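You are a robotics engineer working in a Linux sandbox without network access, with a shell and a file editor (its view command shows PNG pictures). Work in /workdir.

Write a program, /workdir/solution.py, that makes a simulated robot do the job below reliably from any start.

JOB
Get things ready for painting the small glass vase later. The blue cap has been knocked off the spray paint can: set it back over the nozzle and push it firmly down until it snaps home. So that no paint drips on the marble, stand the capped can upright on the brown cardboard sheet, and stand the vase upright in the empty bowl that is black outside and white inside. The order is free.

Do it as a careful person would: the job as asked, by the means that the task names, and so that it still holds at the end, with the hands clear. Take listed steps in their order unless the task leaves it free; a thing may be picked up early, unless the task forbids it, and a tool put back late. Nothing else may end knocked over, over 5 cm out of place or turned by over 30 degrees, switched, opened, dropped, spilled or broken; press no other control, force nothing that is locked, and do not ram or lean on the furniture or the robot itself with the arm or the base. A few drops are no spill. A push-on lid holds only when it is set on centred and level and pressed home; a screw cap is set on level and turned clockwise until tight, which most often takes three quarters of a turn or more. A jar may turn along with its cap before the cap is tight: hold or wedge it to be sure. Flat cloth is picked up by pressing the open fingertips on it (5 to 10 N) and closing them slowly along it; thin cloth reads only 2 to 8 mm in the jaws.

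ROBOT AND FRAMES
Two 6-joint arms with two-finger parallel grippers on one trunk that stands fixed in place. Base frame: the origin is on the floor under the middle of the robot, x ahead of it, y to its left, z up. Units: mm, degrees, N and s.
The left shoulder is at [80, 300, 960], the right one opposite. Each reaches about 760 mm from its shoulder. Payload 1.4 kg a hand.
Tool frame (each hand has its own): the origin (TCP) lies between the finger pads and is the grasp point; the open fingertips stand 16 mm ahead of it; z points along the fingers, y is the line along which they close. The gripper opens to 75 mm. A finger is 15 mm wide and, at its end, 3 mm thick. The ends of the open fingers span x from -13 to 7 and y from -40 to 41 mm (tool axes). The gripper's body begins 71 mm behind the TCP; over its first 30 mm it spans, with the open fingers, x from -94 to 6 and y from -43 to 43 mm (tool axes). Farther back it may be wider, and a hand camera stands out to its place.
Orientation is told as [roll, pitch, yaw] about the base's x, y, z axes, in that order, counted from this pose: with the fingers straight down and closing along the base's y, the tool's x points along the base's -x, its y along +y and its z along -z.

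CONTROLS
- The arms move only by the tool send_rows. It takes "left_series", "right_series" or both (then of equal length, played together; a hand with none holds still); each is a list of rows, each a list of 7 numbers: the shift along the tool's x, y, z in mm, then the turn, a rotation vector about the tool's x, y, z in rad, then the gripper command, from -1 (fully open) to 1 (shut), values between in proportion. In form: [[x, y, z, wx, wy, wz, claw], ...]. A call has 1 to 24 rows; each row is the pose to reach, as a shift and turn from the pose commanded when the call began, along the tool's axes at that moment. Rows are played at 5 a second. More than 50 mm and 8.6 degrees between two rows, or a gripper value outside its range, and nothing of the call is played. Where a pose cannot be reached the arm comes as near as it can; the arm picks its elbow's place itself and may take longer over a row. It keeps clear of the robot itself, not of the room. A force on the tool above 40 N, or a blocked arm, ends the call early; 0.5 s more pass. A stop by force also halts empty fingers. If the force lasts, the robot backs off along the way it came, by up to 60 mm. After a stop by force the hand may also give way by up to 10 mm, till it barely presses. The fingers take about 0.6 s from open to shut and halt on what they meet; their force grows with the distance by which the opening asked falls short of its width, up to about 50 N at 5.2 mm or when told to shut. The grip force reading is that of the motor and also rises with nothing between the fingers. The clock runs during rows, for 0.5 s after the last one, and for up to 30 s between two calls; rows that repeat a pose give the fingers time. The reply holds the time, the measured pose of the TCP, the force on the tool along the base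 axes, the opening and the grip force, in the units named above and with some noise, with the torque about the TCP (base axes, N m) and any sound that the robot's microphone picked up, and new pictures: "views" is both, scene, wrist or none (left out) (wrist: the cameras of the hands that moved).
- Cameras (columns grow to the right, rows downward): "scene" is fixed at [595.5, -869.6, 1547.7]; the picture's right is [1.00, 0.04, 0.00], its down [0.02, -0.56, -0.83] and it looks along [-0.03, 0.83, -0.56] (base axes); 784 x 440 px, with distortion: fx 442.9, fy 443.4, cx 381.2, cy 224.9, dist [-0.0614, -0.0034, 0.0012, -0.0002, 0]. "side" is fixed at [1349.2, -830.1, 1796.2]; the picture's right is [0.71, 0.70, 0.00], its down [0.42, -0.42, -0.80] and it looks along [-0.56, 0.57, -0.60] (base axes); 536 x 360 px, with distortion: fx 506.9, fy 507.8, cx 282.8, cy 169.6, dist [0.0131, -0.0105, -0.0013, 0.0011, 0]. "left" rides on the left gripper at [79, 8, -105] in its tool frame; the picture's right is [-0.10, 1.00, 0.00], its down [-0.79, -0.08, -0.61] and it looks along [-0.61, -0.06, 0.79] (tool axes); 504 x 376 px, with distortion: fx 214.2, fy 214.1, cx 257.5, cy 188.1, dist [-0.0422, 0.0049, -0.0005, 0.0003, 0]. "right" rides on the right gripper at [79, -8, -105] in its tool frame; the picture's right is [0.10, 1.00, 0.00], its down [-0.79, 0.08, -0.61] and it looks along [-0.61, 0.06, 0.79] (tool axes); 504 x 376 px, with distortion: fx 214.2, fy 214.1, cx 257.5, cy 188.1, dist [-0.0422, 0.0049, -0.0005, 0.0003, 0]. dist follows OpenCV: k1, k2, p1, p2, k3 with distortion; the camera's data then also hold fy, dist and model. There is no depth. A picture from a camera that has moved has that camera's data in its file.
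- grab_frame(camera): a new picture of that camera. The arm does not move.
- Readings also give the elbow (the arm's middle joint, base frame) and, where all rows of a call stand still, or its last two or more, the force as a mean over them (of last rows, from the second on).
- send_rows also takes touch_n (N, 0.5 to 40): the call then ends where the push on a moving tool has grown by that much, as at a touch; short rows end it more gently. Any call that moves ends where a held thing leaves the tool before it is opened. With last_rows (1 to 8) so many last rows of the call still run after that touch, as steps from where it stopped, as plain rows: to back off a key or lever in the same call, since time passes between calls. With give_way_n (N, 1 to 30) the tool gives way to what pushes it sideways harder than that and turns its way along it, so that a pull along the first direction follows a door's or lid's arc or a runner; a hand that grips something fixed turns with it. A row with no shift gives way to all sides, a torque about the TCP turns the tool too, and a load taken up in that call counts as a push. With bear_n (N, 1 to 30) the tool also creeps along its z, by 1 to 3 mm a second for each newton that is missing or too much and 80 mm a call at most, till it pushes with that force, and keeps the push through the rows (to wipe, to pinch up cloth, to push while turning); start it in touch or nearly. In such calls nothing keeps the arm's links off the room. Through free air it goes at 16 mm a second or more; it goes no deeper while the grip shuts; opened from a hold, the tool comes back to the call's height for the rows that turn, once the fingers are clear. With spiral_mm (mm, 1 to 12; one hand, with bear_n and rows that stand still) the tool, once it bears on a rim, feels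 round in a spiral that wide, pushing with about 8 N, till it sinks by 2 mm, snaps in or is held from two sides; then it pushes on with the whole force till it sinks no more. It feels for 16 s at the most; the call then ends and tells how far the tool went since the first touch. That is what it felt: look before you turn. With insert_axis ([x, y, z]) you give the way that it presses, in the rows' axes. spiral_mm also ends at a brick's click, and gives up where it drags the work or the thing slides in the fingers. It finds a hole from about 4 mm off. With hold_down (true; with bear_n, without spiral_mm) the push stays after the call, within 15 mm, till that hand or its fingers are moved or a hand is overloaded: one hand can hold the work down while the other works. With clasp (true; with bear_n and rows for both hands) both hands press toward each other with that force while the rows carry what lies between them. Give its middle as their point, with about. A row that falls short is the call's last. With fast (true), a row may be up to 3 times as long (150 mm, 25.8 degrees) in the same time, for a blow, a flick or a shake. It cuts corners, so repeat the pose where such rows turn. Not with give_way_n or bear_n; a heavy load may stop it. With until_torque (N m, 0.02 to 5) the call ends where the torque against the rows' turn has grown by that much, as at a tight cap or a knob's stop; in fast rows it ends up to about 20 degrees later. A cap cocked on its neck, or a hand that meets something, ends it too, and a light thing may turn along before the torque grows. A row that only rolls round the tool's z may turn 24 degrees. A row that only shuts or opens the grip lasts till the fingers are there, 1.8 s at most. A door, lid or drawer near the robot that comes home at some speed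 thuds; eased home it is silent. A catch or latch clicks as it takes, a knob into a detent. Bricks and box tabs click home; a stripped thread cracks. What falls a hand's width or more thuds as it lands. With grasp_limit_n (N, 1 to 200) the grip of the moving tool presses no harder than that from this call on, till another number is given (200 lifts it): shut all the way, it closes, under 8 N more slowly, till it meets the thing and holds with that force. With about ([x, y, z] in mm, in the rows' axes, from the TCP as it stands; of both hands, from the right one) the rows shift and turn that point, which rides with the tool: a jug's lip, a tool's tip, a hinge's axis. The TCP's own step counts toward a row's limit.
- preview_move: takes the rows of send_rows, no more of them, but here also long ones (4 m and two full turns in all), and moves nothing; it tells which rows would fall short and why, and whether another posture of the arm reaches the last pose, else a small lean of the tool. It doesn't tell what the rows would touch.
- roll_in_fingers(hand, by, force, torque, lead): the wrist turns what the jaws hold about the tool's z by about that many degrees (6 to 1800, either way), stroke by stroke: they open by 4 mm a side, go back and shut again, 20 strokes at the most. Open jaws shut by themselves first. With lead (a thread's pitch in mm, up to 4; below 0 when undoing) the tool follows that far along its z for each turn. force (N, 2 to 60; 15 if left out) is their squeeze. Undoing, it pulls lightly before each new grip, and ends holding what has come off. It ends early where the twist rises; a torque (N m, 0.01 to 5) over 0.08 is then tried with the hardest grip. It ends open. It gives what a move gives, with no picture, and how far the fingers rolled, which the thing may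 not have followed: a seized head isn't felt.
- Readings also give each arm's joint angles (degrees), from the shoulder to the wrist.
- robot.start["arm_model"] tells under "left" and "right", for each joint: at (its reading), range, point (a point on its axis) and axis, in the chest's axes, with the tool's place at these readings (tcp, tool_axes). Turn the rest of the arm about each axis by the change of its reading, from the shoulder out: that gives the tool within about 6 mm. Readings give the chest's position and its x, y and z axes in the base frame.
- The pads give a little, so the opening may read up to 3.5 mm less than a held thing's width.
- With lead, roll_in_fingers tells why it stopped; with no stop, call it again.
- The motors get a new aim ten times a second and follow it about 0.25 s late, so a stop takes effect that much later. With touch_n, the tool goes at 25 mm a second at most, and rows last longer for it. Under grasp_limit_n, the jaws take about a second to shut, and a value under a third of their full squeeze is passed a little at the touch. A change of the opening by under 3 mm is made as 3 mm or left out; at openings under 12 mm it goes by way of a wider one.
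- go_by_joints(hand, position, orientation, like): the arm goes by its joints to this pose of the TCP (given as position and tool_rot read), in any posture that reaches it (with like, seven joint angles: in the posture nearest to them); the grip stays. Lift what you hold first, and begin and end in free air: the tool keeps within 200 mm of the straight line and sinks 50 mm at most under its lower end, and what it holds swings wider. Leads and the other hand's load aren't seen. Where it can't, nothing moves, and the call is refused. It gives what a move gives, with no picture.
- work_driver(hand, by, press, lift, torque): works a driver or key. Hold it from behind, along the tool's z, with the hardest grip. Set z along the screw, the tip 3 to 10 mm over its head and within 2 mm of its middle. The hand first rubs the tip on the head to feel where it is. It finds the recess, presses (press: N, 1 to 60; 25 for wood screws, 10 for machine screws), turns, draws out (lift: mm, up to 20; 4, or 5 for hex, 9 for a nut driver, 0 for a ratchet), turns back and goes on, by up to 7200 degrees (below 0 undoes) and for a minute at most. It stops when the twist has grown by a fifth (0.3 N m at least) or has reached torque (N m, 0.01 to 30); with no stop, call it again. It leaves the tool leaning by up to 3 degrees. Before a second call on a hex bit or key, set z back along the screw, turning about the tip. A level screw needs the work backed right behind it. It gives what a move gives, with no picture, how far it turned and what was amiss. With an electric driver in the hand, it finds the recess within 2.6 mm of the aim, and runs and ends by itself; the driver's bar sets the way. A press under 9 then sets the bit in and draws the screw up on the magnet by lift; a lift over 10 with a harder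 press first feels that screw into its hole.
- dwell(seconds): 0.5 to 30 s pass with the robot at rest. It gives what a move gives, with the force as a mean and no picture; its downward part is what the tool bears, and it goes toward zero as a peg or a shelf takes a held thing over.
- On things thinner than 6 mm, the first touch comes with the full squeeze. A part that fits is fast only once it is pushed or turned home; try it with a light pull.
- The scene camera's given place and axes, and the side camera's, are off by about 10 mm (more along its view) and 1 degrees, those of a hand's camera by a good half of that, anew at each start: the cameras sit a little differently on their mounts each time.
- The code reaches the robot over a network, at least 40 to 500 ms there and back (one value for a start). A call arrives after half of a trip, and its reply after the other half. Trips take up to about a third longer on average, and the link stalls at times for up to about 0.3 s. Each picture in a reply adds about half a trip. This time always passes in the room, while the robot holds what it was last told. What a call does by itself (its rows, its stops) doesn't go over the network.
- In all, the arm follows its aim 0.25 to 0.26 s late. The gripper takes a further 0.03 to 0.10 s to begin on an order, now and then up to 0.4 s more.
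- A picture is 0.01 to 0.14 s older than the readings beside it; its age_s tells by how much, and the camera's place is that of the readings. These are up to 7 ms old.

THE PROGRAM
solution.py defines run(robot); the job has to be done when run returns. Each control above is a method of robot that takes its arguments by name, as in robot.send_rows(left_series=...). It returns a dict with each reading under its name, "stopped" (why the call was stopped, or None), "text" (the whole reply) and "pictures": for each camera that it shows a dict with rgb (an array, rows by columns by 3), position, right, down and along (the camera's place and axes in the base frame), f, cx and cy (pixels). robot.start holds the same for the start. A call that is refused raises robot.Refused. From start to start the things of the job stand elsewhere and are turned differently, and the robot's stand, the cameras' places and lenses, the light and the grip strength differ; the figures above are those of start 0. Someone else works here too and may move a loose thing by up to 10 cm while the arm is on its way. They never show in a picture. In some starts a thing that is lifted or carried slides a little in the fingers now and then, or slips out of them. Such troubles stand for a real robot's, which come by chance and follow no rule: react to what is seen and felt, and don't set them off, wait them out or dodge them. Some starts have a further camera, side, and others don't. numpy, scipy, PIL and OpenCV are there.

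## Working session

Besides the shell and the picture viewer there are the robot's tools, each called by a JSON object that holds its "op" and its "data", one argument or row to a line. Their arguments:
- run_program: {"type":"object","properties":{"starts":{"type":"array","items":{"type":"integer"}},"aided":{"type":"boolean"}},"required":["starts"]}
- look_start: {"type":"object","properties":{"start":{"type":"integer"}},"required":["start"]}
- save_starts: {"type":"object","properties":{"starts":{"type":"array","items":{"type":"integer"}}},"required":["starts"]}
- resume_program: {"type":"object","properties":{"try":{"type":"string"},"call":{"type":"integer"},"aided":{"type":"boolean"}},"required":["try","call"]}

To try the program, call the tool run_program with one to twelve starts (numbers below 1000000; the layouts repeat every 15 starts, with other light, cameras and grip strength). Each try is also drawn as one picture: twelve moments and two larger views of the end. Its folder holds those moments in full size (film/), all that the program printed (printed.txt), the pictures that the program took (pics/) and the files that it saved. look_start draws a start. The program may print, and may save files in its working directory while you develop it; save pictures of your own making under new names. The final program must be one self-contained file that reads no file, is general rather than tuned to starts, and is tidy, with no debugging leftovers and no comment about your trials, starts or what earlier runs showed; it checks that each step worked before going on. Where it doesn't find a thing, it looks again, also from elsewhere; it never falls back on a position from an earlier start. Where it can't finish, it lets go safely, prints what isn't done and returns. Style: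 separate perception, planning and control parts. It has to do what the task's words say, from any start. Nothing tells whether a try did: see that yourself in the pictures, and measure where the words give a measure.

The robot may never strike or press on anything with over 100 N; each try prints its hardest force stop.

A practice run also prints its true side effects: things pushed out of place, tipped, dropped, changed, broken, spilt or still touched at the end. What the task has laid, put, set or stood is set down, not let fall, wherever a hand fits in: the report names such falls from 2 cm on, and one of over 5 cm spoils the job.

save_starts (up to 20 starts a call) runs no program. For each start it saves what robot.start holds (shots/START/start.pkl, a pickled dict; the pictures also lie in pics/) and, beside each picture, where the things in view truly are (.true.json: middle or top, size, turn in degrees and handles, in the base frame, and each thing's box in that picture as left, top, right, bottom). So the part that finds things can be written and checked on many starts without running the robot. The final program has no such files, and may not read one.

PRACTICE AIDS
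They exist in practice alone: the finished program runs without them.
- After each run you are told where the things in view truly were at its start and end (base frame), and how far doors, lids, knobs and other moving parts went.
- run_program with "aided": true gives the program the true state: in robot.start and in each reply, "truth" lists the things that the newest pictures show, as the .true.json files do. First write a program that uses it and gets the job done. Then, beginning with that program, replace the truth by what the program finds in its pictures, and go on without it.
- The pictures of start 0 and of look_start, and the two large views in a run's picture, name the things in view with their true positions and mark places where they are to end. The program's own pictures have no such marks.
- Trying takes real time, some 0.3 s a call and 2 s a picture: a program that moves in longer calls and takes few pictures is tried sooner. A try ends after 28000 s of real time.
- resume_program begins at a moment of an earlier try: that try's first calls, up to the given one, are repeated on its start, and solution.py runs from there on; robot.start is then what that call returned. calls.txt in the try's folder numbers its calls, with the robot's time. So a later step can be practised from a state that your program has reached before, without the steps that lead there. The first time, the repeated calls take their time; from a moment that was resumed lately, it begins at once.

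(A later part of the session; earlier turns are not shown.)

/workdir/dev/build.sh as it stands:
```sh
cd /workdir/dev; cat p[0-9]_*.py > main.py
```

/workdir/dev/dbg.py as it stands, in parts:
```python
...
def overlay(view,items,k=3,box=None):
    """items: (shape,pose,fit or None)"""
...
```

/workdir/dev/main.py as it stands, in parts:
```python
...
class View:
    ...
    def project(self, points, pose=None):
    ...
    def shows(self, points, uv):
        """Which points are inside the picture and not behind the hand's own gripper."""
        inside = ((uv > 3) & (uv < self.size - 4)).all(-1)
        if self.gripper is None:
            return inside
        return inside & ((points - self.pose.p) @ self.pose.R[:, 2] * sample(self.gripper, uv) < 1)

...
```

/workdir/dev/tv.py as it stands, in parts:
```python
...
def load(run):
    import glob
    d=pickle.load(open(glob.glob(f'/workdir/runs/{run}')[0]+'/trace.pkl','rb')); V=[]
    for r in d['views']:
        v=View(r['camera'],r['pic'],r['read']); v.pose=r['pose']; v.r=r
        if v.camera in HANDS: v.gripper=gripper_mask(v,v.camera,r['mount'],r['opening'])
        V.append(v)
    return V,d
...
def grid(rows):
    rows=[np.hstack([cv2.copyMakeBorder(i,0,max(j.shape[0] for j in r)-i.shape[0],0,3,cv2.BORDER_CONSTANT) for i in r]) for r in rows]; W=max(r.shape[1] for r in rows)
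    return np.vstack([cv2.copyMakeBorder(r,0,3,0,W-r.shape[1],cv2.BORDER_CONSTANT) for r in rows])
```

```bash
cd /workdir/dev; cat p3_plan.py p4_ctl.py
```

```text
# ======================================================================================
# Planning: which hand, from where, and by which route
# ======================================================================================

Grip = namedtuple("Grip", "height depth pitches force openings weight run_in")
Way = namedtuple("Way", "hand pitch azimuth")

# depth: how far the grasp point goes past the thing's axis
# run_in: the stops of the approach, as distances behind and above the grasp
GRIPS = {
    CAN: Grip(120, 3, (70, 75, 65, 80), 30, (60, 70), 4.0, ((190, 70), (145, 35), (100, 10), (55, 0), (0, 0))),
    CAP: Grip(33, 6, (50, 46, 54, 58), 4, (48, 67), 0.1, ((170, 130), (130, 90), (90, 50), (55, 15), (0, 0))),
    VASE: Grip(95, 4, (66, 70, 75, 79, 82), 15, (26, 42), 1.5, ((190, 80), (140, 45), (95, 15), (50, 3), (0, 0))),
}
GRIPS[CAPPED] = GRIPS[CAN]
CARRY_HEIGHT = 28  # of a carried thing's foot over the counter
PASS_HEIGHT = 16  # of a carried thing's foot over the nozzle or the bowl's rim
FINGERTIP = np.array([7.0, 0.0, 15.0])  # the edge that presses the cap, in the tool frame
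HARDEST_PRESS = 40
EYE, GAZE = np.array([79.0, 0.0, -105.0]), np.array([-0.61, 0.0, 0.79])  # of a hand's camera

HAND_HULL = np.concatenate([
    [(x, side * y, z) for side in (-1, 1) for x, y, z in
     ((7, 40, 15), (-6, 40, 13), (7, 45, -13), (-37, 40, -23), (7, 54, -35), (7, 63, -60), (-20, 63, -60))],
    box((-94, 6, 5), (-43, 43, 4), (-71, -101, 2)),
    box((-80, -8, 3), (-36, 36, 3), (-130, -190, 3)),
    box((68, 100, 2), (-30, 30, 3), (-121, -121, 1)),
    box((30, 85, 3), (-30, 30, 3), (-95, -95, 1)),
])


def hull_of(thing, held):
    """Points on a held thing's outside, in the tool frame."""
    rings = [thing.radius * heading(a) + z * UP for a in range(0, 360, 45) for z in (0, thing.height / 2)]
    return np.array(rings) @ held.R.T + held.p


def clearance(pose, hull, others):
    """The least distance between a hull and the things that stand about."""
    points = (hull @ pose.R.T + pose.p).T
    least = np.inf
    for thing, place in others.items():
        out = np.array([gap(points, place) - thing.radius, points[2] - place[2] - thing.height])
        least = min(least, (np.hypot(*out.clip(0)) + out.max(0).clip(max=0)).min())
    return least


def bearing(hand, place):
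    return azimuth_of(place - LINKAGE[hand].base)


def nearer_hand(place):
    return min(HANDS, key=lambda hand: gap(place, LINKAGE[hand].base))


def polar(hand, radius, inward, height, pitch):
    """A pose by its distance from the shoulder and its angle towards the other arm's side."""
    azimuth = -inward if hand == "left" else inward
    return Pose(LINKAGE[hand].base * [1, 1, 0] + radius * heading(azimuth) + height * UP,
                tool_axes(azimuth, pitch))


def perch(hand, towards=None):
    """A pose above everything on the counter, facing a place or else straight ahead."""
    azimuth = 0 if towards is None else np.clip(bearing(hand, towards), -45, 45)
    return polar(hand, 300, -azimuth if hand == "left" else azimuth, 1170, 50)


def aimed(pose, point, within):
    """The pose, dipped as far as it takes to have a point within so many degrees of the camera's gaze."""
    azimuth = azimuth_of(pose.R[:, 2])
    for pitch in np.arange(np.degrees(np.arccos(-pose.R[2, 2])), 31, -2):
        pose = Pose(pose.p, tool_axes(azimuth, pitch))
        if unit(point - pose.p - pose.R @ EYE) @ pose.R @ GAZE > np.cos(np.radians(within)):
            break
    return pose


def overlook(hand, place):
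    return aimed(shifted(perch(hand, place), -20 * UP), place, 28)


def pose_at(way, point, back=0, up=0):
    """The hand's pose behind and above a point; it rises where it cannot come farther back."""
    room = max(0, gap(point, LINKAGE[way.hand].base) - 255)
    return Pose(point - min(back, room) * heading(way.azimuth) + (up + max(0, back - room) / 2) * UP,
                tool_axes(way.azimuth, way.pitch))


def grasp_pose(way, thing, place, back=0, up=0):
    """The hand's pose on its way to a grasp; farther off it dips so as to keep the thing's foot in view."""
    grip = GRIPS[thing]
    pose = pose_at(way, place + grip.height * UP + grip.depth * heading(way.azimuth), back, up)
    return pose if back < 90 else aimed(pose, place - thing.radius * heading(way.azimuth), 37)


def descent(headroom):
    """The stops, as distances behind and above a place, by which a thing comes down on it."""
    return (20, headroom), (0, min(headroom, 40))


def press_pose(way, top, back=0, up=0):
    return pose_at(way, top - tool_axes(way.azimuth, way.pitch) @ FINGERTIP, back, up)


def off_middle(sheet, place):
    """How far a place lies from the sheet's middle; below 1 it is well inside, with room all round."""
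    return abs((place - sheet.p) @ sheet.R[:, :2] / (SHEET_SIZE[:2] / 2 - (130, 118))).max(-1)


class Planner:
    """Chooses hands, directions and places that are in reach and keep clear of the other things."""

    def __init__(self, scene):
        self.scene = scene

    def joints(self, hand, pose):
        return LINKAGE[hand].joints_for(pose, self.scene.errors[hand])

    def slack(self, hand, pose):
        return LINKAGE[hand].slack(self.joints(hand, pose))

    def merit(self, hand, poses, thing, hull=HAND_HULL):
        """Above 0 where all poses are in reach and touch nothing but `thing`; 20 where so with ease."""
        others = self.scene.others(thing)
        return min(20, *(min(1.5 * (self.slack(hand, pose) - 3), clearance(pose, hull, others) - 4)
                         for pose in poses))

    def headroom(self, thing, place):
        """How high over a place a thing is free to move sideways."""
        return max([CARRY_HEIGHT] + [foot[2] + other.height + PASS_HEIGHT - place[2]
                                     for other, foot in self.scene.others(thing).items()
                                     if gap(foot, place) < other.radius])

    def best_way(self, hand, pitch, thing, place, stops):
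        """The merit of the best direction from which to hold a thing at a place, and that way."""
        options = []
        for swing in (0, -12, 12, -24, 24, -36, 36):
            way = Way(hand, pitch, bearing(hand, place) + swing)
            merit = self.merit(hand, [grasp_pose(way, thing, place, *stop) for stop in stops], thing)
            options.append((merit - 0.15 * abs(swing), way))
        return max(options, key=lambda option: option[0])

    def taking(self, hand, pitch, thing, place):
        return self.best_way(hand, pitch, thing, place, (*GRIPS[thing].run_in, (0, self.headroom(thing, place))))

    def setting(self, hand, pitch, thing, place):
        return self.best_way(hand, pitch, thing, place, (*descent(self.headroom(thing, place)), (0, 0), (80, 10)))

    def grasp(self, thing, source, target):
        """The way to take a thing so that it can be set down on a target, or None."""
        options = []
        for hand in HANDS:
            for rank, pitch in enumerate(GRIPS[thing].pitches):
                setting, _ = self.setting(hand, pitch, thing, target)
                if setting > 0:
                    taking, way = self.taking(hand, pitch, thing, source)
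                    far = gap(source, LINKAGE[hand].base) + gap(target, LINKAGE[hand].base)
                    options += [(min(taking, setting) - 2 * rank - far / 100, way)] * int(taking > 0)
        return max(options, key=lambda option: option[0])[1] if options else None

    def is_free(self, place, thing, margin):
        return all(gap(place, foot) > other.radius + margin for other, foot in self.scene.others(thing).items())

    def stopover(self, thing, source, target):
        """A place on the way where one grasp can leave a thing for another, or None."""
        for share in (0.4, 0.3, 0.5, 0.2, 0.6, 0.7):
            place = np.r_[(source + share * (target - source))[:2], self.scene.level]
            if self.is_free(place, thing, 70) and self.grasp(thing, source, place) and self.grasp(thing, place, target):
                return place
        return None

    def resting_place(self, hand, pitch, thing, near):
        """Where to put a held thing back: the nearest free place from which one was lifted, else right below."""
        for place in sorted(self.scene.vacated, key=lambda place: gap(place, near)):
            if self.is_free(place, thing, thing.radius + 8) and self.setting(hand, pitch, thing, place)[0] > -5:
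                return place
        return np.r_[near[:2], self.scene.level]

    def route(self, hand, start, goal, thing, hull):
        """Poses that lead from start to goal, as low and as straight as the things about allow."""
        across = unit(np.cross(goal.p - start.p, UP))
        options = []
        for rise, aside in ((None, 0), (0, 0), (0, 70), (0, -70), (50, 0), (110, 0), (170, 0)):
            poses = [goal]
            if rise is not None:
                top = max(start.p[2], goal.p[2]) + rise
                first, last = (shifted(pose, (top - pose.p[2]) * UP) for pose in (start, goal))
                poses = [first, shifted(between(first, last, 0.5), aside * across), last, goal]
            samples = [between(a, b, t) for a, b in zip([start] + poses, poses) for t in np.linspace(0.1, 1, 10)]
            options.append((self.merit(hand, samples, thing, hull) - len(options), poses))
        poses = max(options, key=lambda option: option[0])[1]
        return [b for a, b in zip([start] + poses, poses) if np.linalg.norm(b.p - a.p) > 3 or b is goal]

    def press(self, top):
        """The steepest way of the nearer hand to press straight down on the cap's top, or None."""
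        hand = nearer_hand(top)
        for pitch in range(46, 84, 3):
            way = Way(hand, pitch, bearing(hand, top))
            touch = press_pose(way, top)
            q = self.joints(hand, touch)
            pressing = q - LINKAGE[hand].give(q, FINGERTIP, HARDEST_PRESS * UP)
            if LINKAGE[hand].slack(pressing) > 4 and self.merit(hand, [touch, shifted(touch, 25 * UP)], CAPPED) > 8:
                return way
        return None

    def can_be_capped(self, place, slack):
        seat, pitch = place + CAP_SEAT * UP, max(GRIPS[CAP].pitches)
        return any(all(self.slack(hand, grasp_pose(Way(hand, pitch, bearing(hand, place)), CAP, seat, *stop)) > slack
                       for stop in descent(CAN.height + PASS_HEIGHT - CAP_SEAT)) for hand in HANDS)

    def capping_spot(self, sheet):
        """The place on the sheet, nearest its middle, where a hand can lower the cap onto the can, or None."""
        corner = SHEET_SIZE[:2] / 2 - 50
        spots = lattice(-corner, corner, 10, [SHEET_SIZE[2]]) @ sheet.R.T + sheet.p
        for spot in spots[np.argsort(off_middle(sheet, spots) + gap(spots.T, sheet.p) / 200)]:
            if self.is_free(spot, CAN, 90) and self.can_be_capped(spot, 14):
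                return spot
        return None


# ======================================================================================
# Control
# ======================================================================================

OPEN, SHUT = -1.0, 1.0
NO_LOAD = np.zeros(3), np.zeros(3)


class Setback(Exception):
    """A step did not go as planned; its text tells what was seen or felt."""


class Link:
    """The connection to the robot, with its newest readings and what its microphone has heard."""

    def __init__(self, robot):
        self.robot, self.readings, self.heard = robot, robot.start, []

    def call(self, name, **arguments):
        try:
            reply = getattr(self.robot, name)(**arguments)
        except self.robot.Refused as refusal:
            raise Setback(f"{name} was refused: {refusal}") from None
        if "left_position" in reply:
            self.readings = reply
        self.heard += [line for line in reply["text"].splitlines() if line.startswith("heard")]
        return reply

    def read_pose(self, hand):
        axes = euler("xyz", self.readings[hand + "_tool_rot"]) @ FINGERS_DOWN
        return Pose(np.array(self.readings[hand + "_position"], float), axes)

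    def opening(self, hand):
        return self.readings[hand + "_opening"]

    def view(self, camera):
        if camera in HANDS:
            self.call("dwell", seconds=0.5)
        picture = self.call("grab_frame", camera=camera)["pictures"][camera]
        return View(camera, picture, self.read_pose(camera) if camera in HANDS else None)


class Arm:
    """Moves one hand between true poses, making up for its error, its friction and its load.

    The joints are springs, so a force is made by commanding them past the pose that they hold.
    """

    FRICTION = np.array([0.15, 0.5, 0.45, 0.4, 0.12, 0.12])  # degrees by which a joint trails, at first

    def __init__(self, link, hand, errors):
        self.link, self.hand, self.errors, self.linkage = link, hand, errors, LINKAGE[hand]
        self.command, self.claw = link.read_pose(hand), OPEN
        self.adrift = False  # after a stop the commanded pose is only roughly known
        self.bias, self.friction = np.zeros(6), self.FRICTION
        self.lead = np.zeros(6)  # the direction in which each joint last moved
        self.load = NO_LOAD  # a point in the tool frame, and the force on it

    @property
    def pose(self):
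        return self.linkage.true_pose(self.link.read_pose(self.hand), self.errors[self.hand])

    @property
    def joints(self):
        return self.linkage.inverse(self.link.read_pose(self.hand))

    def joints_for(self, pose):
        return self.linkage.joints_for(pose, self.errors[self.hand])

    def give(self, q, point, force):
        return self.linkage.give(q + self.errors[self.hand][:6], point, force)

    def command_for(self, q):
        return self.linkage.forward(self.linkage.limited(q + self.bias))

    def play(self, commands, **options):
        while np.linalg.norm(commands[0].p - self.command.p) > 45 or angle_between(commands[0], self.command) > 8:
            self.play([between(self.command, commands[0], 0.3)])
        steps = [relative(self.command, command) for command in commands]
        series = [[*map(float, step.p), *map(float, turn_of(step.R)), self.claw] for step in steps]
        reply = self.link.call("send_rows", **{self.hand + "_series": series}, **options)
        self.command = commands[-1]
        if reply["stopped"] or "out of reach" in reply["text"]:
            self.command, self.adrift = self.link.read_pose(self.hand), True
            raise Setback(reply["stopped"] or f"the {self.hand} hand fell short of a pose")

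    def move(self, target, speed=150):
        """One straight move with soft ends, at about `speed` mm/s."""
        here = self.pose
        seconds = max(np.linalg.norm(target.p - here.p) / speed, angle_between(here, target) / 24)
        count = max(1, int(np.ceil(5 * seconds)) + (seconds > 0.2))
        if count > 24:
            self.move(between(here, target, 0.5), speed)
            return self.move(target, speed)
        t = np.arange(1, count + 1) / count
        path = [self.joints] + [self.joints_for(between(here, target, share))
                                for share in t - 0.08 * np.sin(2 * np.pi * t)]
        self.lead, commands = np.zeros(6), []
        for before, q in zip(path, path[1:]):
            self.lead = np.clip(self.lead + 7 * (q - before), -1, 1)
            commands.append(self.command_for(q + self.lead * self.friction - self.give(q, *self.load)))
        self.play(commands)

    def settle(self, target, speed=150, across=1.2, height=3.0):
        """Move, then correct till the hand is within the tolerances (mm) and about a degree."""
        for _ in range(6):
            self.move(target, speed)
            miss = np.clip(self.joints_for(target) - self.joints, -1, 1)
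            self.bias = np.clip(self.bias + 0.2 * miss, -1.5, 1.5)
            self.friction = np.clip(self.friction + 0.2 * miss * self.lead, 0.4 * self.FRICTION, 2 * self.FRICTION)
            here = self.pose
            if (gap(here.p, target.p) < across and abs(here.p[2] - target.p[2]) < height
                    and angle_between(here, target) < 1):
                break

    def lift(self, height, point, weight):
        """Raise a thing that hangs at `point` (tool frame), and learn its weight from the sag."""
        target = shifted(self.pose, height * UP)
        for _ in range(4):
            self.load = point, -weight * UP
            self.move(target, 40)
            per_newton = self.give(self.joints, point, -UP)
            extra = (self.joints - self.joints_for(target)) @ per_newton / (per_newton @ per_newton)
            if abs(extra) < 0.6:
                break
            weight = np.clip(weight + extra, 0, 7)

    def push(self, point, forces):
        """Hold the pose and bear down at `point` (tool frame) with each of the forces in turn."""
        q = self.joints
        self.play([self.command_for(q - self.give(q, point, force * UP)) for force in forces])

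    def grip(self, claw, force=200):
        self.claw = claw
        self.play([self.command] * 8, grasp_limit_n=force)

    def take_bearings(self):
        """After a stop: command the pose outright, so that it is known again."""
        if self.adrift:
            self.bias = np.zeros(6)
            self.command = self.command_for(self.joints - self.give(self.joints, *self.load))
            angles = Rotation.from_matrix(self.command.R @ FINGERS_DOWN).as_euler("xyz", degrees=True)
            self.link.call("go_by_joints", hand=self.hand, position=self.command.p.tolist(),
                           orientation=angles.tolist(), like=list(self.link.readings[self.hand + "_joint angles"]))
            self.adrift = False
```

```bash
cd /workdir/dev; cat p5_job.py; cat trace.py; cat tr.sh sum.py tv.py
```

```text
# ======================================================================================
# The job
# ======================================================================================

MOUNT_POSES = (310, 0, 1220, 72), (310, 20, 1230, 80), (310, -15, 1200, 62)
SURVEY_POSES = (330, 15, 1160, 55), (300, 35, 1170, 43), (250, 8, 1140, 32)
SECOND_LOOK_POSES = (360, 42, 1165, 52), (380, 22, 1165, 45), (330, -10, 1160, 45)


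class Hand:
    """What one hand can do with its eye on the work: fetch a thing, carry it and set it down."""

    def __init__(self, link, scene, planner, name):
        self.link, self.scene, self.planner, self.name = link, scene, planner, name
        self.arm = Arm(link, name, scene.errors)
        self.thing = self.held = None  # what it holds, and that thing's pose in the tool frame

    def look(self):
        return self.scene.view(self.name)

    def rise(self):
        """From wherever it starts, come up in front of the counter and learn the camera's mount."""
        x, y, z = self.arm.pose.p
        self.arm.move(Pose(np.array([min(x, 330), y, max(z, 1010)]), tool_axes(0, 12)))
        self.arm.move(polar(self.name, 250, 0, 1140, 33))
        for pose in MOUNT_POSES:
            self.arm.move(polar(self.name, *pose))
            if self.scene.learn_mount(self.name):
                break

    def look_from(self, poses):
        views = []
        for pose in poses:
            self.arm.move(pose)
            views.append(self.look())
        self.park()
        return views

    def look_at(self, place):
        return self.look_from([overlook(self.name, place)])[0]

    def travel(self, goal, speed=150):
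        hull = np.concatenate([HAND_HULL, hull_of(self.thing, self.held)]) if self.thing else HAND_HULL
        for pose in self.planner.route(self.name, self.arm.pose, goal, self.thing, hull):
            self.arm.move(pose, speed)

    def is_low(self):
        return self.arm.pose.p[2] < perch(self.name).p[2] - 40

    def back_out(self):
        here = self.arm.pose
        way = Way(self.name, 0, azimuth_of(here.R[:, 2]))
        self.arm.move(Pose(pose_at(way, here.p, 85, 10).p, here.R), 70)

    def park(self):
        if self.is_low():
            self.travel(perch(self.name, self.arm.pose.p))
        if np.linalg.norm(self.arm.pose.p - perch(self.name).p) > 15:
            self.arm.move(perch(self.name))

    def watch(self, thing, limit=20, view=None):
        """Look again for a thing that the hand is making for."""
        moved = self.scene.spot(thing, view or self.look())
        if moved is None:
            del self.scene.poses[thing]
            raise Setback(f"the {thing.name} is not where it was")
        if moved > limit:
            raise Setback(f"the {thing.name} is {moved:.0f} mm from where it was")

    def fetch(self, thing, way):
        grip, poses = GRIPS[thing], self.scene.poses
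        self.arm.move(perch(self.name, poses[thing].p))
        self.travel(grasp_pose(way, thing, poses[thing].p, *grip.run_in[0]))
        self.watch(thing, 30)
        for stop in grip.run_in[1:]:
            move = self.arm.settle if stop[0] < 80 else self.arm.move
            move(grasp_pose(way, thing, poses[thing].p, *stop), 70)
            self.watch(thing)
        place = poses[thing].p
        if np.linalg.norm(self.arm.pose.p - grasp_pose(way, thing, place).p) > 3:
            self.arm.settle(grasp_pose(way, thing, place), 40)
        self.arm.grip(SHUT, grip.force)
        held = relative(self.arm.pose, Pose(place, euler("z", way.azimuth)))
        self.thing, self.held = thing, Pose(held.p * [1, 0, 1], held.R)
        self.check_grip()
        self.scene.vacated.append(place)
        self.arm.lift(self.planner.headroom(thing, place), self.held.p + self.held.R[:, 2] * 0.4 * thing.height,
                      grip.weight)
        self.check_hold()

    def holds(self):
        low, high = GRIPS[self.thing].openings
        return low < self.link.opening(self.name) < high

    def check_grip(self):
        if not self.holds():
            raise Setback(f"the jaws read {self.link.opening(self.name):.0f} mm, not the {self.thing.name}'s width")

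    def check_hold(self):
        """Make sure that the thing is still held and see how it sits now; gives the picture."""
        view = self.look()
        self.check_grip()
        pose = self.scene.in_hand(self.thing, view, compose(self.arm.pose, self.held), GRIPS[self.thing].height)
        if pose:
            self.held = relative(self.arm.pose, pose)
        return view

    def holding_at(self, way, place, back=0, up=0):
        """The hand's pose that has the held thing upright behind and above a place."""
        foot, axes = pose_at(way, place, back, up)
        axes = righting(axes @ self.held.R[:, 2]) @ axes
        return Pose(foot - axes @ self.held.p, axes)

    def level_pitch(self):
        """The hand's pitch at which the held thing is upright."""
        return np.degrees(np.arccos(-self.held.R[2, 2]))

    def way_to(self, place):
        merit, way = self.planner.setting(self.name, self.level_pitch(), self.thing, place)
        if merit < -10:
            raise Setback(f"the hand cannot take the {self.thing.name} to its place as it holds it")
        return way

    def set_down(self, way, place):
        """Lower the thing till what is below bears it, then let go and back out."""
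        point, force = self.arm.load
        lowest = place[2] - 25
        while True:
            self.arm.move(self.holding_at(way, place), 25)
            before = self.arm.pose.p[2]
            self.arm.push(point, np.linspace(force[2], 1.5, 7)[1:])
            sunk = before - self.arm.pose.p[2]
            if sunk < 6:
                break
            place = place - sunk * UP
            if place[2] < lowest:
                raise Setback(f"nothing bears the {self.thing.name}")
        self.arm.push(point, [0])
        self.scene.poses[self.thing] = upright(compose(self.arm.pose, self.held), 0)
        self.release()
        self.back_out()

    def carry_to(self, place):
        """Take the held thing to a free place and stand it there."""
        way = self.way_to(place)
        self.travel(self.holding_at(way, place, up=CARRY_HEIGHT), 90)
        self.check_hold()
        self.arm.settle(self.holding_at(way, place, up=15), 40, across=3)
        self.set_down(way, place)

    def forget_load(self):
        self.thing, self.held, self.arm.load = None, None, NO_LOAD

    def release(self):
        self.forget_load()
        self.arm.grip(OPEN)

    def recover(self):
        """After a setback: put back what is still held, and come clear with the jaws open."""
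        if self.thing:
            self.link.call("dwell", seconds=1)
            if not self.holds():
                self.scene.poses.pop(self.thing, None)
                self.forget_load()
        self.arm.take_bearings()
        if self.thing:
            foot = compose(self.arm.pose, self.held).p
            self.arm.move(shifted(self.arm.pose, self.planner.headroom(self.thing, foot) * UP), 40)
            self.carry_to(self.planner.resting_place(self.name, self.level_pitch(), self.thing, foot))
        elif self.arm.claw != OPEN or self.is_low():
            self.release()
            self.back_out()
        self.park()


class Job:
    """The goals, each worked towards from whatever state the things are in."""

    ATTEMPTS = 8

    def __init__(self, robot):
        self.link = Link(robot)
        self.scene = Scene(self.link)
        self.planner = Planner(self.scene)
        self.hands = {name: Hand(self.link, self.scene, self.planner, name) for name in HANDS}
        self.can = CAN  # CAPPED once the cap sits on it

    # ---- looking

    def fixed_views(self):
        return [self.scene.view(camera) for camera in self.scene.fixed]

    def look_about(self, poses):
        return [view for name, hand in self.hands.items()
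                for view in hand.look_from([polar(name, *pose) for pose in poses])] + self.fixed_views()

    def has_surveyed(self):
        return bool(self.scene.poses)

    def survey(self):
        for hand in self.hands.values():
            hand.rise()
        views = []
        for poses in (SURVEY_POSES, SECOND_LOOK_POSES):
            if len(self.scene.poses) < len(LANDMARKS):
                views += self.look_about(poses)
                self.scene.calibrate(views)
        for thing in (SHEET, VASE):
            self.scene.search(thing, views)

    def place_of(self, thing):
        """Where a thing stands; if that is not known, it is looked for from several sides."""
        for poses in (SURVEY_POSES, SECOND_LOOK_POSES):
            if thing not in self.scene.poses:
                self.scene.search(thing, self.look_about(poses))
        if thing not in self.scene.poses:
            raise Setback(f"the {thing.name} is nowhere to be seen")
        return self.scene.poses[thing].p

    def glance(self, *things):
        """Look from above whether things are still in their places; gives the picture."""
        place = self.place_of(things[0])
        view = self.hands[nearer_hand(place)].look_at(place)
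        for thing in things:
            if thing in self.scene.poses and self.scene.spot(thing, view) is None:
                del self.scene.poses[thing]
            self.place_of(thing)
        return view

    def confirm(self, thing, busy):
        """Make sure, with other cameras than that of the busy hand, that a thing has not been moved."""
        place = self.place_of(thing)
        for camera in self.scene.fixed + [name for name in HANDS if name != busy.name]:
            view = self.hands[camera].look_at(place) if camera in HANDS else self.scene.view(camera)
            pose = self.scene.sight(thing, view)
            if pose and gap(pose.p, place) < 18:
                return
            if pose:
                self.scene.poses[thing] = pose
                raise Setback(f"the {thing.name} is {gap(pose.p, place):.0f} mm from where it was")
        raise Setback(f"the {thing.name} is not seen where it was")

    # ---- moving things

    def fetch(self, thing, target):
        """Pick a thing up so that it can go to a target, by way of a stopover if need be; gives the hand."""
        way = self.planner.grasp(thing, self.place_of(thing), target)
        if not way:
            stopover = self.planner.stopover(thing, self.place_of(thing), target)
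            if stopover is None:
                raise Setback(f"no hand can take the {thing.name} from where it stands to its place")
            self.move(thing, stopover)
            return self.fetch(thing, target)
        hand = self.hands[way.hand]
        hand.fetch(thing, way)
        return hand

    def move(self, thing, place):
        hand = self.fetch(thing, place)
        hand.carry_to(place)
        hand.watch(thing)
        hand.park()

    # ---- the cap

    def seat(self):
        return self.place_of(CAN) + CAP_SEAT * UP

    def bring_can_in_reach(self):
        """Have the can where it can be capped, and in the middle of the sheet if that is such a place."""
        can, cap, _ = map(self.place_of, (CAN, CAP, SHEET))
        sheet = self.scene.poses[SHEET]
        spot = self.planner.capping_spot(sheet)
        if spot is not None and gap(spot, can) < 25 and self.planner.can_be_capped(can, 6):
            return
        no_gain = spot is None or off_middle(sheet, can) < 1 or off_middle(sheet, spot) > 0.9
        if no_gain and self.planner.can_be_capped(can, 10) and self.planner.grasp(CAP, cap, self.seat()):
            return
        if spot is None:
            raise Setback("there is no place in reach to cap the can")
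        self.move(CAN, spot)

    def put_cap_on(self):
        hand = self.fetch(CAP, self.seat())
        way, high = hand.way_to(self.seat()), self.planner.headroom(CAP, self.seat())
        hand.travel(hand.holding_at(way, self.seat(), 80, high), 110)
        hand.watch(CAN, 25, hand.check_hold())
        hand.arm.settle(hand.holding_at(way, self.seat(), 48, high), 50, across=3, height=2.5)
        hand.arm.move(hand.holding_at(way, self.seat(), *descent(high)[0]), 50)
        for up in (descent(high)[1][1], 26, 14, 6):
            hand.arm.settle(hand.holding_at(way, self.seat(), up=up), 40, across=1.2 if up < 20 else 3)
            self.scene.spot(CAN, hand.check_hold(), 12)
        hand.set_down(way, self.seat())
        if not self.scene.cap_on_can(hand.look()):
            del self.scene.poses[CAP]
            raise Setback("the cap does not sit level on the can")
        self.scene.join_cap()
        self.can = CAPPED

    def press_cap(self):
        def top():
            return self.place_of(CAPPED) + CAPPED.height * UP

        way = self.planner.press(top())
        if not way:
            raise Setback("no hand can press on the cap")
        hand = self.hands[way.hand]
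        hand.travel(press_pose(way, top(), 70, 20))
        hand.arm.grip(0.5)
        hand.watch(CAPPED)
        hand.arm.settle(press_pose(way, top(), up=12), 60, across=2)
        hand.watch(CAPPED)
        hand.arm.settle(press_pose(way, top(), up=5), 20, across=1.5)
        hand.arm.move(press_pose(way, top(), up=-1), 15)
        for force in range(24, HARDEST_PRESS + 1, 4):
            hand.arm.push(FINGERTIP, np.r_[np.linspace(0, force, 11)[1:], [force] * 4, np.linspace(force, 1, 10)[1:]])
            if self.has_snapped():
                break
        hand.arm.move(press_pose(way, top(), up=20), 40)
        hand.back_out()
        hand.arm.grip(OPEN)
        hand.watch(CAPPED)
        hand.park()
        if not self.has_snapped():
            self.scene.part_cap()
            self.can = CAN
            raise Setback("the cap did not snap home")

    def has_snapped(self):
        return any("snap" in sound for sound in self.link.heard)

    def cap_can(self):
        if self.can is CAN:
            self.bring_can_in_reach()
            self.put_cap_on()
        self.press_cap()

    # ---- the can

    def can_is_on_sheet(self):
        self.glance(SHEET, self.can)
        return off_middle(self.scene.poses[SHEET], self.place_of(self.can)) < 1

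    def stand_can_on_sheet(self):
        self.move(self.can, self.place_of(SHEET) + SHEET_SIZE[2] * UP)

    # ---- the vase

    def vase_is_in_bowl(self):
        view = self.glance(BOWL)
        if VASE in self.scene.poses and gap(self.place_of(VASE), self.place_of(BOWL)) > BOWL.radius:
            return False
        self.scene.poses.pop(VASE, None)
        return self.scene.vase_in_bowl([view] + self.fixed_views())

    def stand_vase_in_bowl(self):
        def floor():
            return self.place_of(BOWL) + BOWL_FLOOR * UP

        hand = self.fetch(VASE, floor())
        way, high = hand.way_to(floor()), self.planner.headroom(VASE, floor())
        hand.travel(hand.holding_at(way, floor(), 125, high), 90)
        self.scene.spot(BOWL, hand.check_hold(), 12)
        hand.arm.move(hand.holding_at(way, floor(), *descent(high)[0]), 90)
        self.scene.spot(BOWL, hand.check_hold(), 12)
        self.confirm(BOWL, hand)
        hand.arm.move(hand.holding_at(way, floor(), *descent(high)[1]), 50)
        hand.arm.settle(hand.holding_at(way, floor(), up=18), 50, across=2)
        hand.set_down(way, floor())
        hand.park()

    # ---- seeing it through

    def recover(self):
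        for hand in self.hands.values():
            for _ in range(3):
                try:
                    hand.recover()
                    break
                except Setback as setback:
                    print("Setback while clearing:", setback)

    def pursue(self, is_reached, work):
        """Work till a goal is seen to be reached, anew after each setback; tells whether it is."""
        for attempts_left in range(self.ATTEMPTS, -1, -1):
            try:
                if is_reached():
                    return True
                if attempts_left:
                    work()
            except Setback as setback:
                print("Setback:", setback)
                self.recover()
        return False


def run(robot):
    job = Job(robot)
    goals = {"the cap is not snapped onto the can": (job.has_snapped, job.cap_can),
             "the can does not stand on the sheet": (job.can_is_on_sheet, job.stand_can_on_sheet),
             "the vase does not stand in the bowl": (job.vase_is_in_bowl, job.stand_vase_in_bowl)}
    undone = list(goals)
    if job.pursue(job.has_surveyed, job.survey):
        reached = [lack for lack, goal in goals.items() if job.pursue(*goal)]
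        undone = [lack for lack, goal in goals.items() if lack not in reached or not job.pursue(*goal)]
    print("Not done: " + "; ".join(undone) if undone else "Done.")
"""Development wrapper: runs main.run with recording and a trace."""
import sys; sys.path.insert(0,'/workdir/dev')
import main as M, pickle, time, numpy as np, functools
np.set_printoptions(precision=1,suppress=True,linewidth=200)
N={'can':'spray paint can','capped can':'spray paint can','cap':'lid','bowl':'cereal bowl','vase':'bud vase','sheet':'scrap cardboard sheet'}
LOG=open('trace.txt','w'); VIEWS=[]; STATE={}
def log(*a): print(*a,file=LOG,flush=True)
class Rec:
    def __init__(s,robot):
        s.r=robot; s.start=robot.start; s.Refused=robot.Refused; s.n=0; s.t=0; s.truth={}; s.calls=[]; s.upd(robot.start)
    def upd(s,r):
        for t in r.get('truth',[]): s.truth[t['name']]=t
    def __getattr__(s,n):
        f=getattr(s.r,n)
        def g(**k):
            r=f(**k); s.upd(r); s.n+=1; s.t=r.get('time',s.t); s.calls.append((n,k,{a:b for a,b in r.items() if a!='pictures'}))
            if n=='grab_frame': STATE['pic']=r['pictures'][k['camera']]
            ex=[l for l in r['text'].split('\n') if not l.startswith(('time','left_','right_','chest','taken','stops so')) and 'allow a turn' not in l]
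            if ex: log('   >>',s.n,s.t,ex); print('>>',s.n,ex)
            return r
        return g
def tr(name):
    t=STATE['rec'].truth.get(N[name])
    return '' if not t or 'centre' not in t else f"T {t['centre'][0]:.0f},{t['centre'][1]:.0f},{t.get('foot_top_z',[0])[0]:.0f} /{t.get('tilt')}"
def wrap(cls,name,after=None,before=None):
    f=getattr(cls,name)
    @functools.wraps(f)
    def g(*a,**k):
        if before: before(*a,**k)
        r=f(*a,**k)
        if after: after(r,*a,**k)
        return r
    setattr(cls,name,g)
wrap(M.Hand,'release',lambda r,s:log('    released',*[f'{n}: {tr(n)};' for n in ('can','cap','vase')]))
def P(p): return None if p is None else f'{p.p} lean {p.R[:2,2]*57.3}'
def fmt(x): return x.name if isinstance(x,M.Thing) else f'{x.hand} p{x.pitch:.0f} a{x.azimuth:.0f}' if isinstance(x,M.Way) else '' if isinstance(x,(M.View,M.Pose,list)) else str(np.round(x,1)) if isinstance(x,(np.ndarray,float)) else str(x)[:20]
def sup(r,*a,**k): STATE['sup']=max(STATE.get('sup',0),r.support if r else 0)
def clr(*a,**k): STATE['sup']=0; STATE['riv']=''
wrap(M,'fit_pose',sup)
wrap(M,'match_glass',lambda r,*a,**k:STATE.update(sup=r[1],gl=r[0].p))
wrap(M,'find_glass',lambda r,*a,**k:STATE.update(riv=' rival %.2f %s'%(r[1],r[0][:2])))
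def kept(r,s,c):
    VIEWS.append(dict(n=STATE['rec'].n,camera=c,pic=STATE['pic'],pose=r.pose,read=r.read,mount=s.mounts.get(c),opening=s.link.opening(c) if c in M.HANDS else None,truth={k:STATE['rec'].truth.get(v) for k,v in N.items()},poses={t.name:p for t,p in s.poses.items()},level=s.level))
wrap(M.Scene,'view',kept)
wrap(M.Scene,'sight',lambda r,s,t,v,*a,**k:log(f"    v{len(VIEWS)-1} {v.camera[:2]} sight",t.name,'%.2f'%STATE['sup'],r and r.p,tr(t.name),STATE['riv']),clr)
wrap(M.Scene,'vase_in_bowl',lambda r,s,*a:log('    vase_in_bowl',r,STATE['riv'],tr('vase')),clr)
wrap(M.Planner,'route',lambda r,s,h,a,b,t,*k:len(r)>1 and log('    route',t and t.name,a.p.round(),*[p.p.round() for p in r]))
wrap(M.Scene,'in_hand',lambda r,s,t,v,e,*a:log(f"    v{len(VIEWS)-1} in_hand",t.name,'sup %.2f'%STATE['sup'],P(r),r and r.p-e.p,'o',s.link.opening(v.camera),tr(t.name)),clr)
wrap(M.Scene,'search',lambda r,s,t,*a:log('  search',t.name,s.poses[t].p if t in s.poses else None,tr(t.name),STATE['riv']),clr)
wrap(M.Scene,'calibrate',lambda r,s,*a:log('  cal',round(s.level,1),{h:s.errors[h] for h in M.HANDS},[(t.name,p.p[:2],tr(t.name)[:22]) for t,p in s.poses.items()]))
wrap(M.Scene,'cap_on_can',lambda r,s,*a:log('    cap_on_can',r,tr('cap')))
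wrap(M.Arm,'lift',lambda r,s,*a:log('    lifted w %.1f'%-s.load[1][2],'fr',s.friction*10))
def pushb(s,*a): STATE['z']=s.pose.p
wrap(M.Arm,'push',lambda r,s,p,f:log('    push %.1f'%max(f),s.pose.p-STATE['z']),pushb)
for cls in(M.Job,M.Hand):
    for n in [n for n in vars(cls) if not n.startswith('_') and callable(getattr(cls,n)) and n not in('look','holding_at','check_grip','check_hold','watch','place_of','way_to','look_about','travel','back_out','release','is_low','look_from','fixed_views','seat','has_snapped','cap_can','level_pitch','forget_load','look_at','has_surveyed','holds','pursue','recover','park','rise')]:
        wrap(cls,n,before=lambda s,*a,n=n,cls=cls,**k:log('' if cls is M.Job else '  ',n,getattr(s,'name',''),*map(fmt,a),f"[call {STATE['rec'].n} t {STATE['rec'].t} cpu {time.process_time():.0f}]"))
M.print=lambda *a:(log('PRINT',*a),print(*a))
def run(robot):
    rec=STATE['rec']=Rec(robot)
    try: M.run(rec)
    finally:
        pickle.dump(dict(views=VIEWS,calls=rec.calls),open('trace.pkl','wb')); log('END',*[f'{n}: {tr(n)};' for n in N if n!='capped can'],'cpu %.0f'%time.process_time())
#!/bin/sh
# usage: tr.sh run start [from] [to]
sed 's/np.float64//g; s/array//g; s/  */ /g' /workdir/runs/$1_start$2/trace.txt | grep -v '^ holds' | cut -c1-150 | sed -n "${3:-1},${4:-400}p"
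import sys,glob,re,numpy as np
for d in sorted(glob.glob(f'/workdir/runs/{sys.argv[1]}_*'),key=lambda s:int(s.split('start')[1])):
    L=open(d+'/trace.txt').read().split('\n'); e=[l for l in L if l.startswith('END')][0]
    T={m[0]:np.array(m[1:4],float).tolist()+[m[4]] for m in re.findall(r'(\w+): T (-?\d+),(-?\d+),(\d+) /(\w+)',e)}
    df=lambda a,b:(np.array(T[a][:3])-T[b][:3]).astype(int).tolist()
    print(d.split('start')[1],'cap',df('cap','can'),'can',df('can','sheet'),'vase',df('vase','bowl'),'tilts',T['can'][3],T['cap'][3],T['vase'][3],'press',[l.split()[1] for l in L if re.match(r' +push [2-5]\d',l)],'o',sorted(set(re.findall(r'in_hand vase.* o (\S+)','\n'.join(L)))),[l[6:70] for l in L if l.startswith('PRINT')])
from dbg import *
def load(run):
    import glob
    d=pickle.load(open(glob.glob(f'/workdir/runs/{run}')[0]+'/trace.pkl','rb')); V=[]
    for r in d['views']:
        v=View(r['camera'],r['pic'],r['read']); v.pose=r['pose']; v.r=r
        if v.camera in HANDS: v.gripper=gripper_mask(v,v.camera,r['mount'],r['opening'])
        V.append(v)
    return V,d
def tpos(v,n):
    t=v.r['truth'][n]; return np.array([*t['centre'][:2],t['foot_top_z'][0]])
def crop(v,p,items,H=116,k=3,m=14,size=None):
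    uv=v.project(np.array([p+[x,y,z] for x in(-36,36) for y in(-36,36) for z in(0,H)])); b=np.r_[uv.min(0)-m,uv.max(0)+m]
    im=overlay(v,items,k,b)
    if size: s=size/im.shape[0]; im=cv2.resize(im,None,fx=s,fy=s,interpolation=cv2.INTER_AREA if s<1 else cv2.INTER_CUBIC)[:size]
    return im
def grid(rows):
    rows=[np.hstack([cv2.copyMakeBorder(i,0,max(j.shape[0] for j in r)-i.shape[0],0,3,cv2.BORDER_CONSTANT) for i in r]) for r in rows]; W=max(r.shape[1] for r in rows)
    return np.vstack([cv2.copyMakeBorder(r,0,3,0,W-r.shape[1],cv2.BORDER_CONSTANT) for r in rows])
```

```bash
cd /workdir/dev; sh build.sh; cp main.py ../solution.py; cat x8.py; cat x9.py; cat dbg.py; python3 - <<'E'
import pickle
d=pickle.load(open('/workdir/runs/024_start24/trace.pkl','rb'))
print(d['views'][-1]['truth']['vase']); print(d['views'][-1]['truth']['cap'])
E
```

```text
import sys; sys.path.insert(0,'/workdir/dev')
import importlib.util
spec=importlib.util.spec_from_file_location('tw','/workdir/dev/trace.py'); T=importlib.util.module_from_spec(spec); spec.loader.exec_module(T)
M=T.M
from main import *
def go(robot):
    job=M.Job(robot); job.survey(); sc=job.scene
    v=job.glance(BOWL); vp=sc.poses[VASE]; print('empty bowl',sc.vase_in_bowl([v]+job.fixed_views()),T.STATE['riv']); sc.poses[VASE]=vp
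    home=vp.p.copy(); hand=job.hands['left']
    def once(f):
        done=[]
        def work(): f(); done.append(1)
        return job.pursue(lambda:bool(done),work)
    job.ATTEMPTS=3
    for k in range(3):
        def cyc():
            h=job.fetch(VASE,sc.poses[BOWL].p+8*UP); way=h.way_to(home)
            h.travel(h.holding_at(way,home,up=80),90); h.check_hold(); h.carry_to(home); h.park()
        once(cyc); print('cycle',k,T.tr('vase'))
    once(job.stand_vase_in_bowl); print('in bowl',job.vase_is_in_bowl(),T.tr('vase'),T.tr('bowl'))
    w0=hand.watch
    hand.watch=lambda t,*a:sc.spot(t,hand.look(),10)
    for off in (14,19,24):
        fl=sc.poses[BOWL].p+8*UP; t=fl-off*heading(bearing('left',fl))
        way=job.planner.setting('left',79,VASE,fl)[1]
        hand.fetch(VASE,way); hand.arm.settle(hand.holding_at(way,t,up=18),50,across=2); hand.set_down(way,t); hand.park()
        p=sc.poses[VASE]; print('off',off,job.vase_is_in_bowl(),T.STATE['riv'],T.tr('vase')); sc.poses.setdefault(VASE,p)
M.run=go
run=T.run
import numpy as np
F,BACK,DOWN=PARAMS
def show(r,tag):
    t=[x for x in r.get('truth',[]) if 'vase' in x['name']]
    print(tag,r.get('time'),r.get('left_position'),'o',r.get('left_opening'),r.get('left_grip_force'),t and (t[0]['centre'],t[0]['tilt']),(r['stopped'] or '')[:50],[l for l in r['text'].split('\n') if 'heard' in l])
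def run(robot):
    p=np.radians(65.6); up=np.array([-np.sin(p),0,-np.cos(p)]); fw=np.array([-np.cos(p),0,np.sin(p)])
    row=lambda d,c:[*map(float,d),0,0,0,c]
    robot.send_rows(left_series=[row(-BACK*fw-DOWN*up,-1)]*3)
    show(robot.send_rows(left_series=[row(0*up,1)]*10,grasp_limit_n=F),'grip')
    show(robot.send_rows(left_series=[row(k*8*up,1) for k in range(1,6)]),'lift')
    r=robot.send_rows(left_series=[row(k*6*up,1) for k in range(1,12)]); show(r,'rise')
    show(robot.dwell(seconds=2),'dwell')
import sys; sys.path.insert(0,'/workdir/dev')
import pickle,json,glob,time
from main import *
np.set_printoptions(precision=1,suppress=True,linewidth=160)
N={'can':'spray paint can','cap':'lid','bowl':'cereal bowl','vase':'bud vase','sheet':'scrap cardboard sheet'}
def readpose(d,h): return Pose(np.array(d[h+'_position']),euler('xyz',d[h+'_tool_rot'])@FINGERS_DOWN)
def overlay(view,items,k=3,box=None):
    """items: (shape,pose,fit or None)"""
    im=cv2.resize(view.rgb.astype(np.uint8),None,fx=k,fy=k,interpolation=cv2.INTER_CUBIC)
    for shape,pose,fit in items:
        L,_,_,seen=shape.outline((view.pose.p-pose.p)@pose.R)
        for u,v in view.project(L[seen]@pose.R.T+pose.p): cv2.circle(im,(int((u+.5)*k),int((v+.5)*k)),1,(255,0,0),-1)
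        if fit:
            for u,v in view.project(fit.points@pose.R.T+pose.p): cv2.circle(im,(int((u+.5)*k),int((v+.5)*k)),1,(0,255,0),-1)
    if box is not None:
        b=np.clip(np.array(box)*k,0,None).astype(int); im=im[b[1]:b[3],b[0]:b[2]]
    return np.ascontiguousarray((im[::-1,::-1] if view.camera in HANDS else im)[...,::-1])
{'name': 'bud vase', 'centre': [501.0, 214.0, 940.0], 'size': [70.0, 68.0, 116.0], 'yaw': 26.0, 'tilt': 100, 'foot_top_z': [887.0, 993.0]}
{'name': 'lid', 'centre': [577.0, -384.0, 1091.0], 'size': [68.0, 68.0, 46.0], 'yaw': -128.0, 'tilt': 0, 'foot_top_z': [1068.0, 1114.0]}
```

{"op": "run_program", "data": {
  "starts": [100,101]
}}

```text
start 100: the program ran to its end; ended at 304 s after 195 calls; force stops 0; side effects: none; picture: runs/025_start100/film.png
truly, at the start (base frame, mm): spray paint can middle [669.0, -108.0, 998.0], turned -70.0 degrees; spray card top [645.0, -345.0, 913.0], turned 0.0 degrees; bud vase middle [558.0, 185.0, 968.0], turned 149.0 degrees; cereal bowl middle [709.0, 83.0, 944.0], turned -84.0 degrees; scrap cardboard sheet middle [645.0, -345.0, 912.0], turned 0.0 degrees; lid middle [570.0, -20.0, 933.0], turned -90.0 degrees; spray button middle [669.0, -108.0, 1096.0], slid to -0.0 (shut 0.0, open 3.0); top tool unit drawer middle [699.0, -567.0, 771.0], slid to 0.0 (shut 0.0, open 475.0); left pot cupboard door middle [502.0, 381.0, 484.0], turned to 0.0 degrees (shut 0.0, open 108.0); potting scoop middle [600.0, -700.0, 931.0], turned 0.0 degrees
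truly, at the end (base frame, mm): spray paint can middle [625.0, -329.0, 1002.0], turned -91.0 degrees; spray card top [645.0, -345.0, 913.0], turned 0.0 degrees; bud vase middle [707.0, 77.0, 976.0], turned 143.0 degrees; cereal bowl middle [709.0, 83.0, 944.0], turned -84.0 degrees; lid middle [625.0, -329.0, 1091.0], turned -122.0 degrees; scrap cardboard sheet middle [645.0, -345.0, 912.0], turned 0.0 degrees
truly, parts that move: spray button slides from 0 (shut) to 3 (open) mm: -0 at the start, -0 to -0 on the way, -0 at the end; top tool unit drawer slides from 0 (shut) to 475 (open) mm: 0 at the start, 0 to 0 on the way, 0 at the end; left pot cupboard door turns from 0 (shut) to 108 (open) degrees: 0 at the start, 0 to 0 on the way, 0 at the end; kitchen scale tare button slides from 0 (shut) to 2 (open) mm: -0 at the start, -0 to -0 on the way, -0 at the end
Done.

start 101: the program ran to its end; ended at 272 s after 191 calls; force stops 0; side effects: none; picture: runs/025_start101/film.png
truly, at the start (base frame, mm): spray paint can middle [563.0, 25.0, 998.0], turned 22.0 degrees; spray card top [483.0, -223.0, 913.0], turned -3.0 degrees; bud vase middle [389.0, 234.0, 968.0], turned 123.0 degrees; cereal bowl middle [546.0, 240.0, 944.0], turned -4.0 degrees; lid middle [420.0, 130.0, 933.0], turned -90.0 degrees; potting scoop middle [450.0, -550.0, 931.0], turned 0.0 degrees; scrap cardboard sheet middle [483.0, -223.0, 912.0], turned -3.0 degrees; spray button middle [563.0, 25.0, 1096.0], slid to -0.0 (shut 0.0, open 3.0); kitchen scale tare button middle [624.0, -535.0, 929.0], slid to -0.0 (shut 0.0, open 2.0); top tool unit drawer middle [549.0, -417.0, 771.0], slid to 0.0 (shut 0.0, open 475.0); ball of twine middle [620.0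, -660.0, 945.0], turned -90.0 degrees
truly, at the end (base frame, mm): spray paint can middle [475.0, -224.0, 1002.0], turned 0.0 degrees; spray card top [483.0, -223.0, 913.0], turned -3.0 degrees; bud vase middle [548.0, 237.0, 976.0], turned 125.0 degrees; cereal bowl middle [546.0, 240.0, 944.0], turned -4.0 degrees; lid middle [475.0, -224.0, 1091.0], turned -130.0 degrees; scrap cardboard sheet middle [483.0, -223.0, 912.0], turned -3.0 degrees; potting scoop middle [450.0, -550.0, 931.0], turned 0.0 degrees; kitchen scale tare button middle [624.0, -535.0, 929.0], slid to -0.0 (shut 0.0, open 2.0)
truly, parts that move: spray button slides from 0 (shut) to 3 (open) mm: -0 at the start, -0 to -0 on the way, -0 at the end; kitchen scale tare button slides from 0 (shut) to 2 (open) mm: -0 at the start, -0 to -0 on the way, -0 at the end; top tool unit drawer slides from 0 (shut) to 475 (open) mm: 0 at the start, 0 to 0 on the way, 0 at the end
Done.
```

```bash
cd /workdir/dev; cat > b1.py <<'E'
from tv import *
rows=[]
for run in ('024_start24','024_start22'):
    V,d=load(run)
    L=[v for v in V if v.r['truth']['vase'] and v.r['truth']['vase']['tilt']>50]
    print(run,len(V),len(L),L[0].r['n'],L[-1].r['truth']['vase'])
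    L=L[-8:]
    row=[]
    for v in L:
        c=np.array(v.r['truth']['vase']['centre'])
        uv=v.project(np.array([c+[x,y,z] for x in(-70,70) for y in(-70,70) for z in(-30,40)])); b=np.r_[uv.min(0),uv.max(0)]
        if v.shows(c[None],v.project(c[None]))[0]:
            im=overlay(v,[],3,b); s=230/im.shape[0]; row.append(cv2.resize(im,None,fx=s,fy=s)[:230,:330])
    rows+= [row[:4],row[4:]] if len(row)>4 else [row]
cv2.imwrite('b1.png',grid(rows))
E
python3 b1.py
```

```text
024_start24 173 138 145 {'name': 'bud vase', 'centre': [501.0, 214.0, 940.0], 'size': [70.0, 68.0, 116.0], 'yaw': 26.0, 'tilt': 100, 'foot_top_z': [887.0, 993.0]}
024_start22 158 85 301 {'name': 'bud vase', 'centre': [647.0, 168.0, 940.0], 'size': [70.0, 68.0, 116.0], 'yaw': -118.0, 'tilt': 100, 'foot_top_z': [888.0, 992.0]}
```

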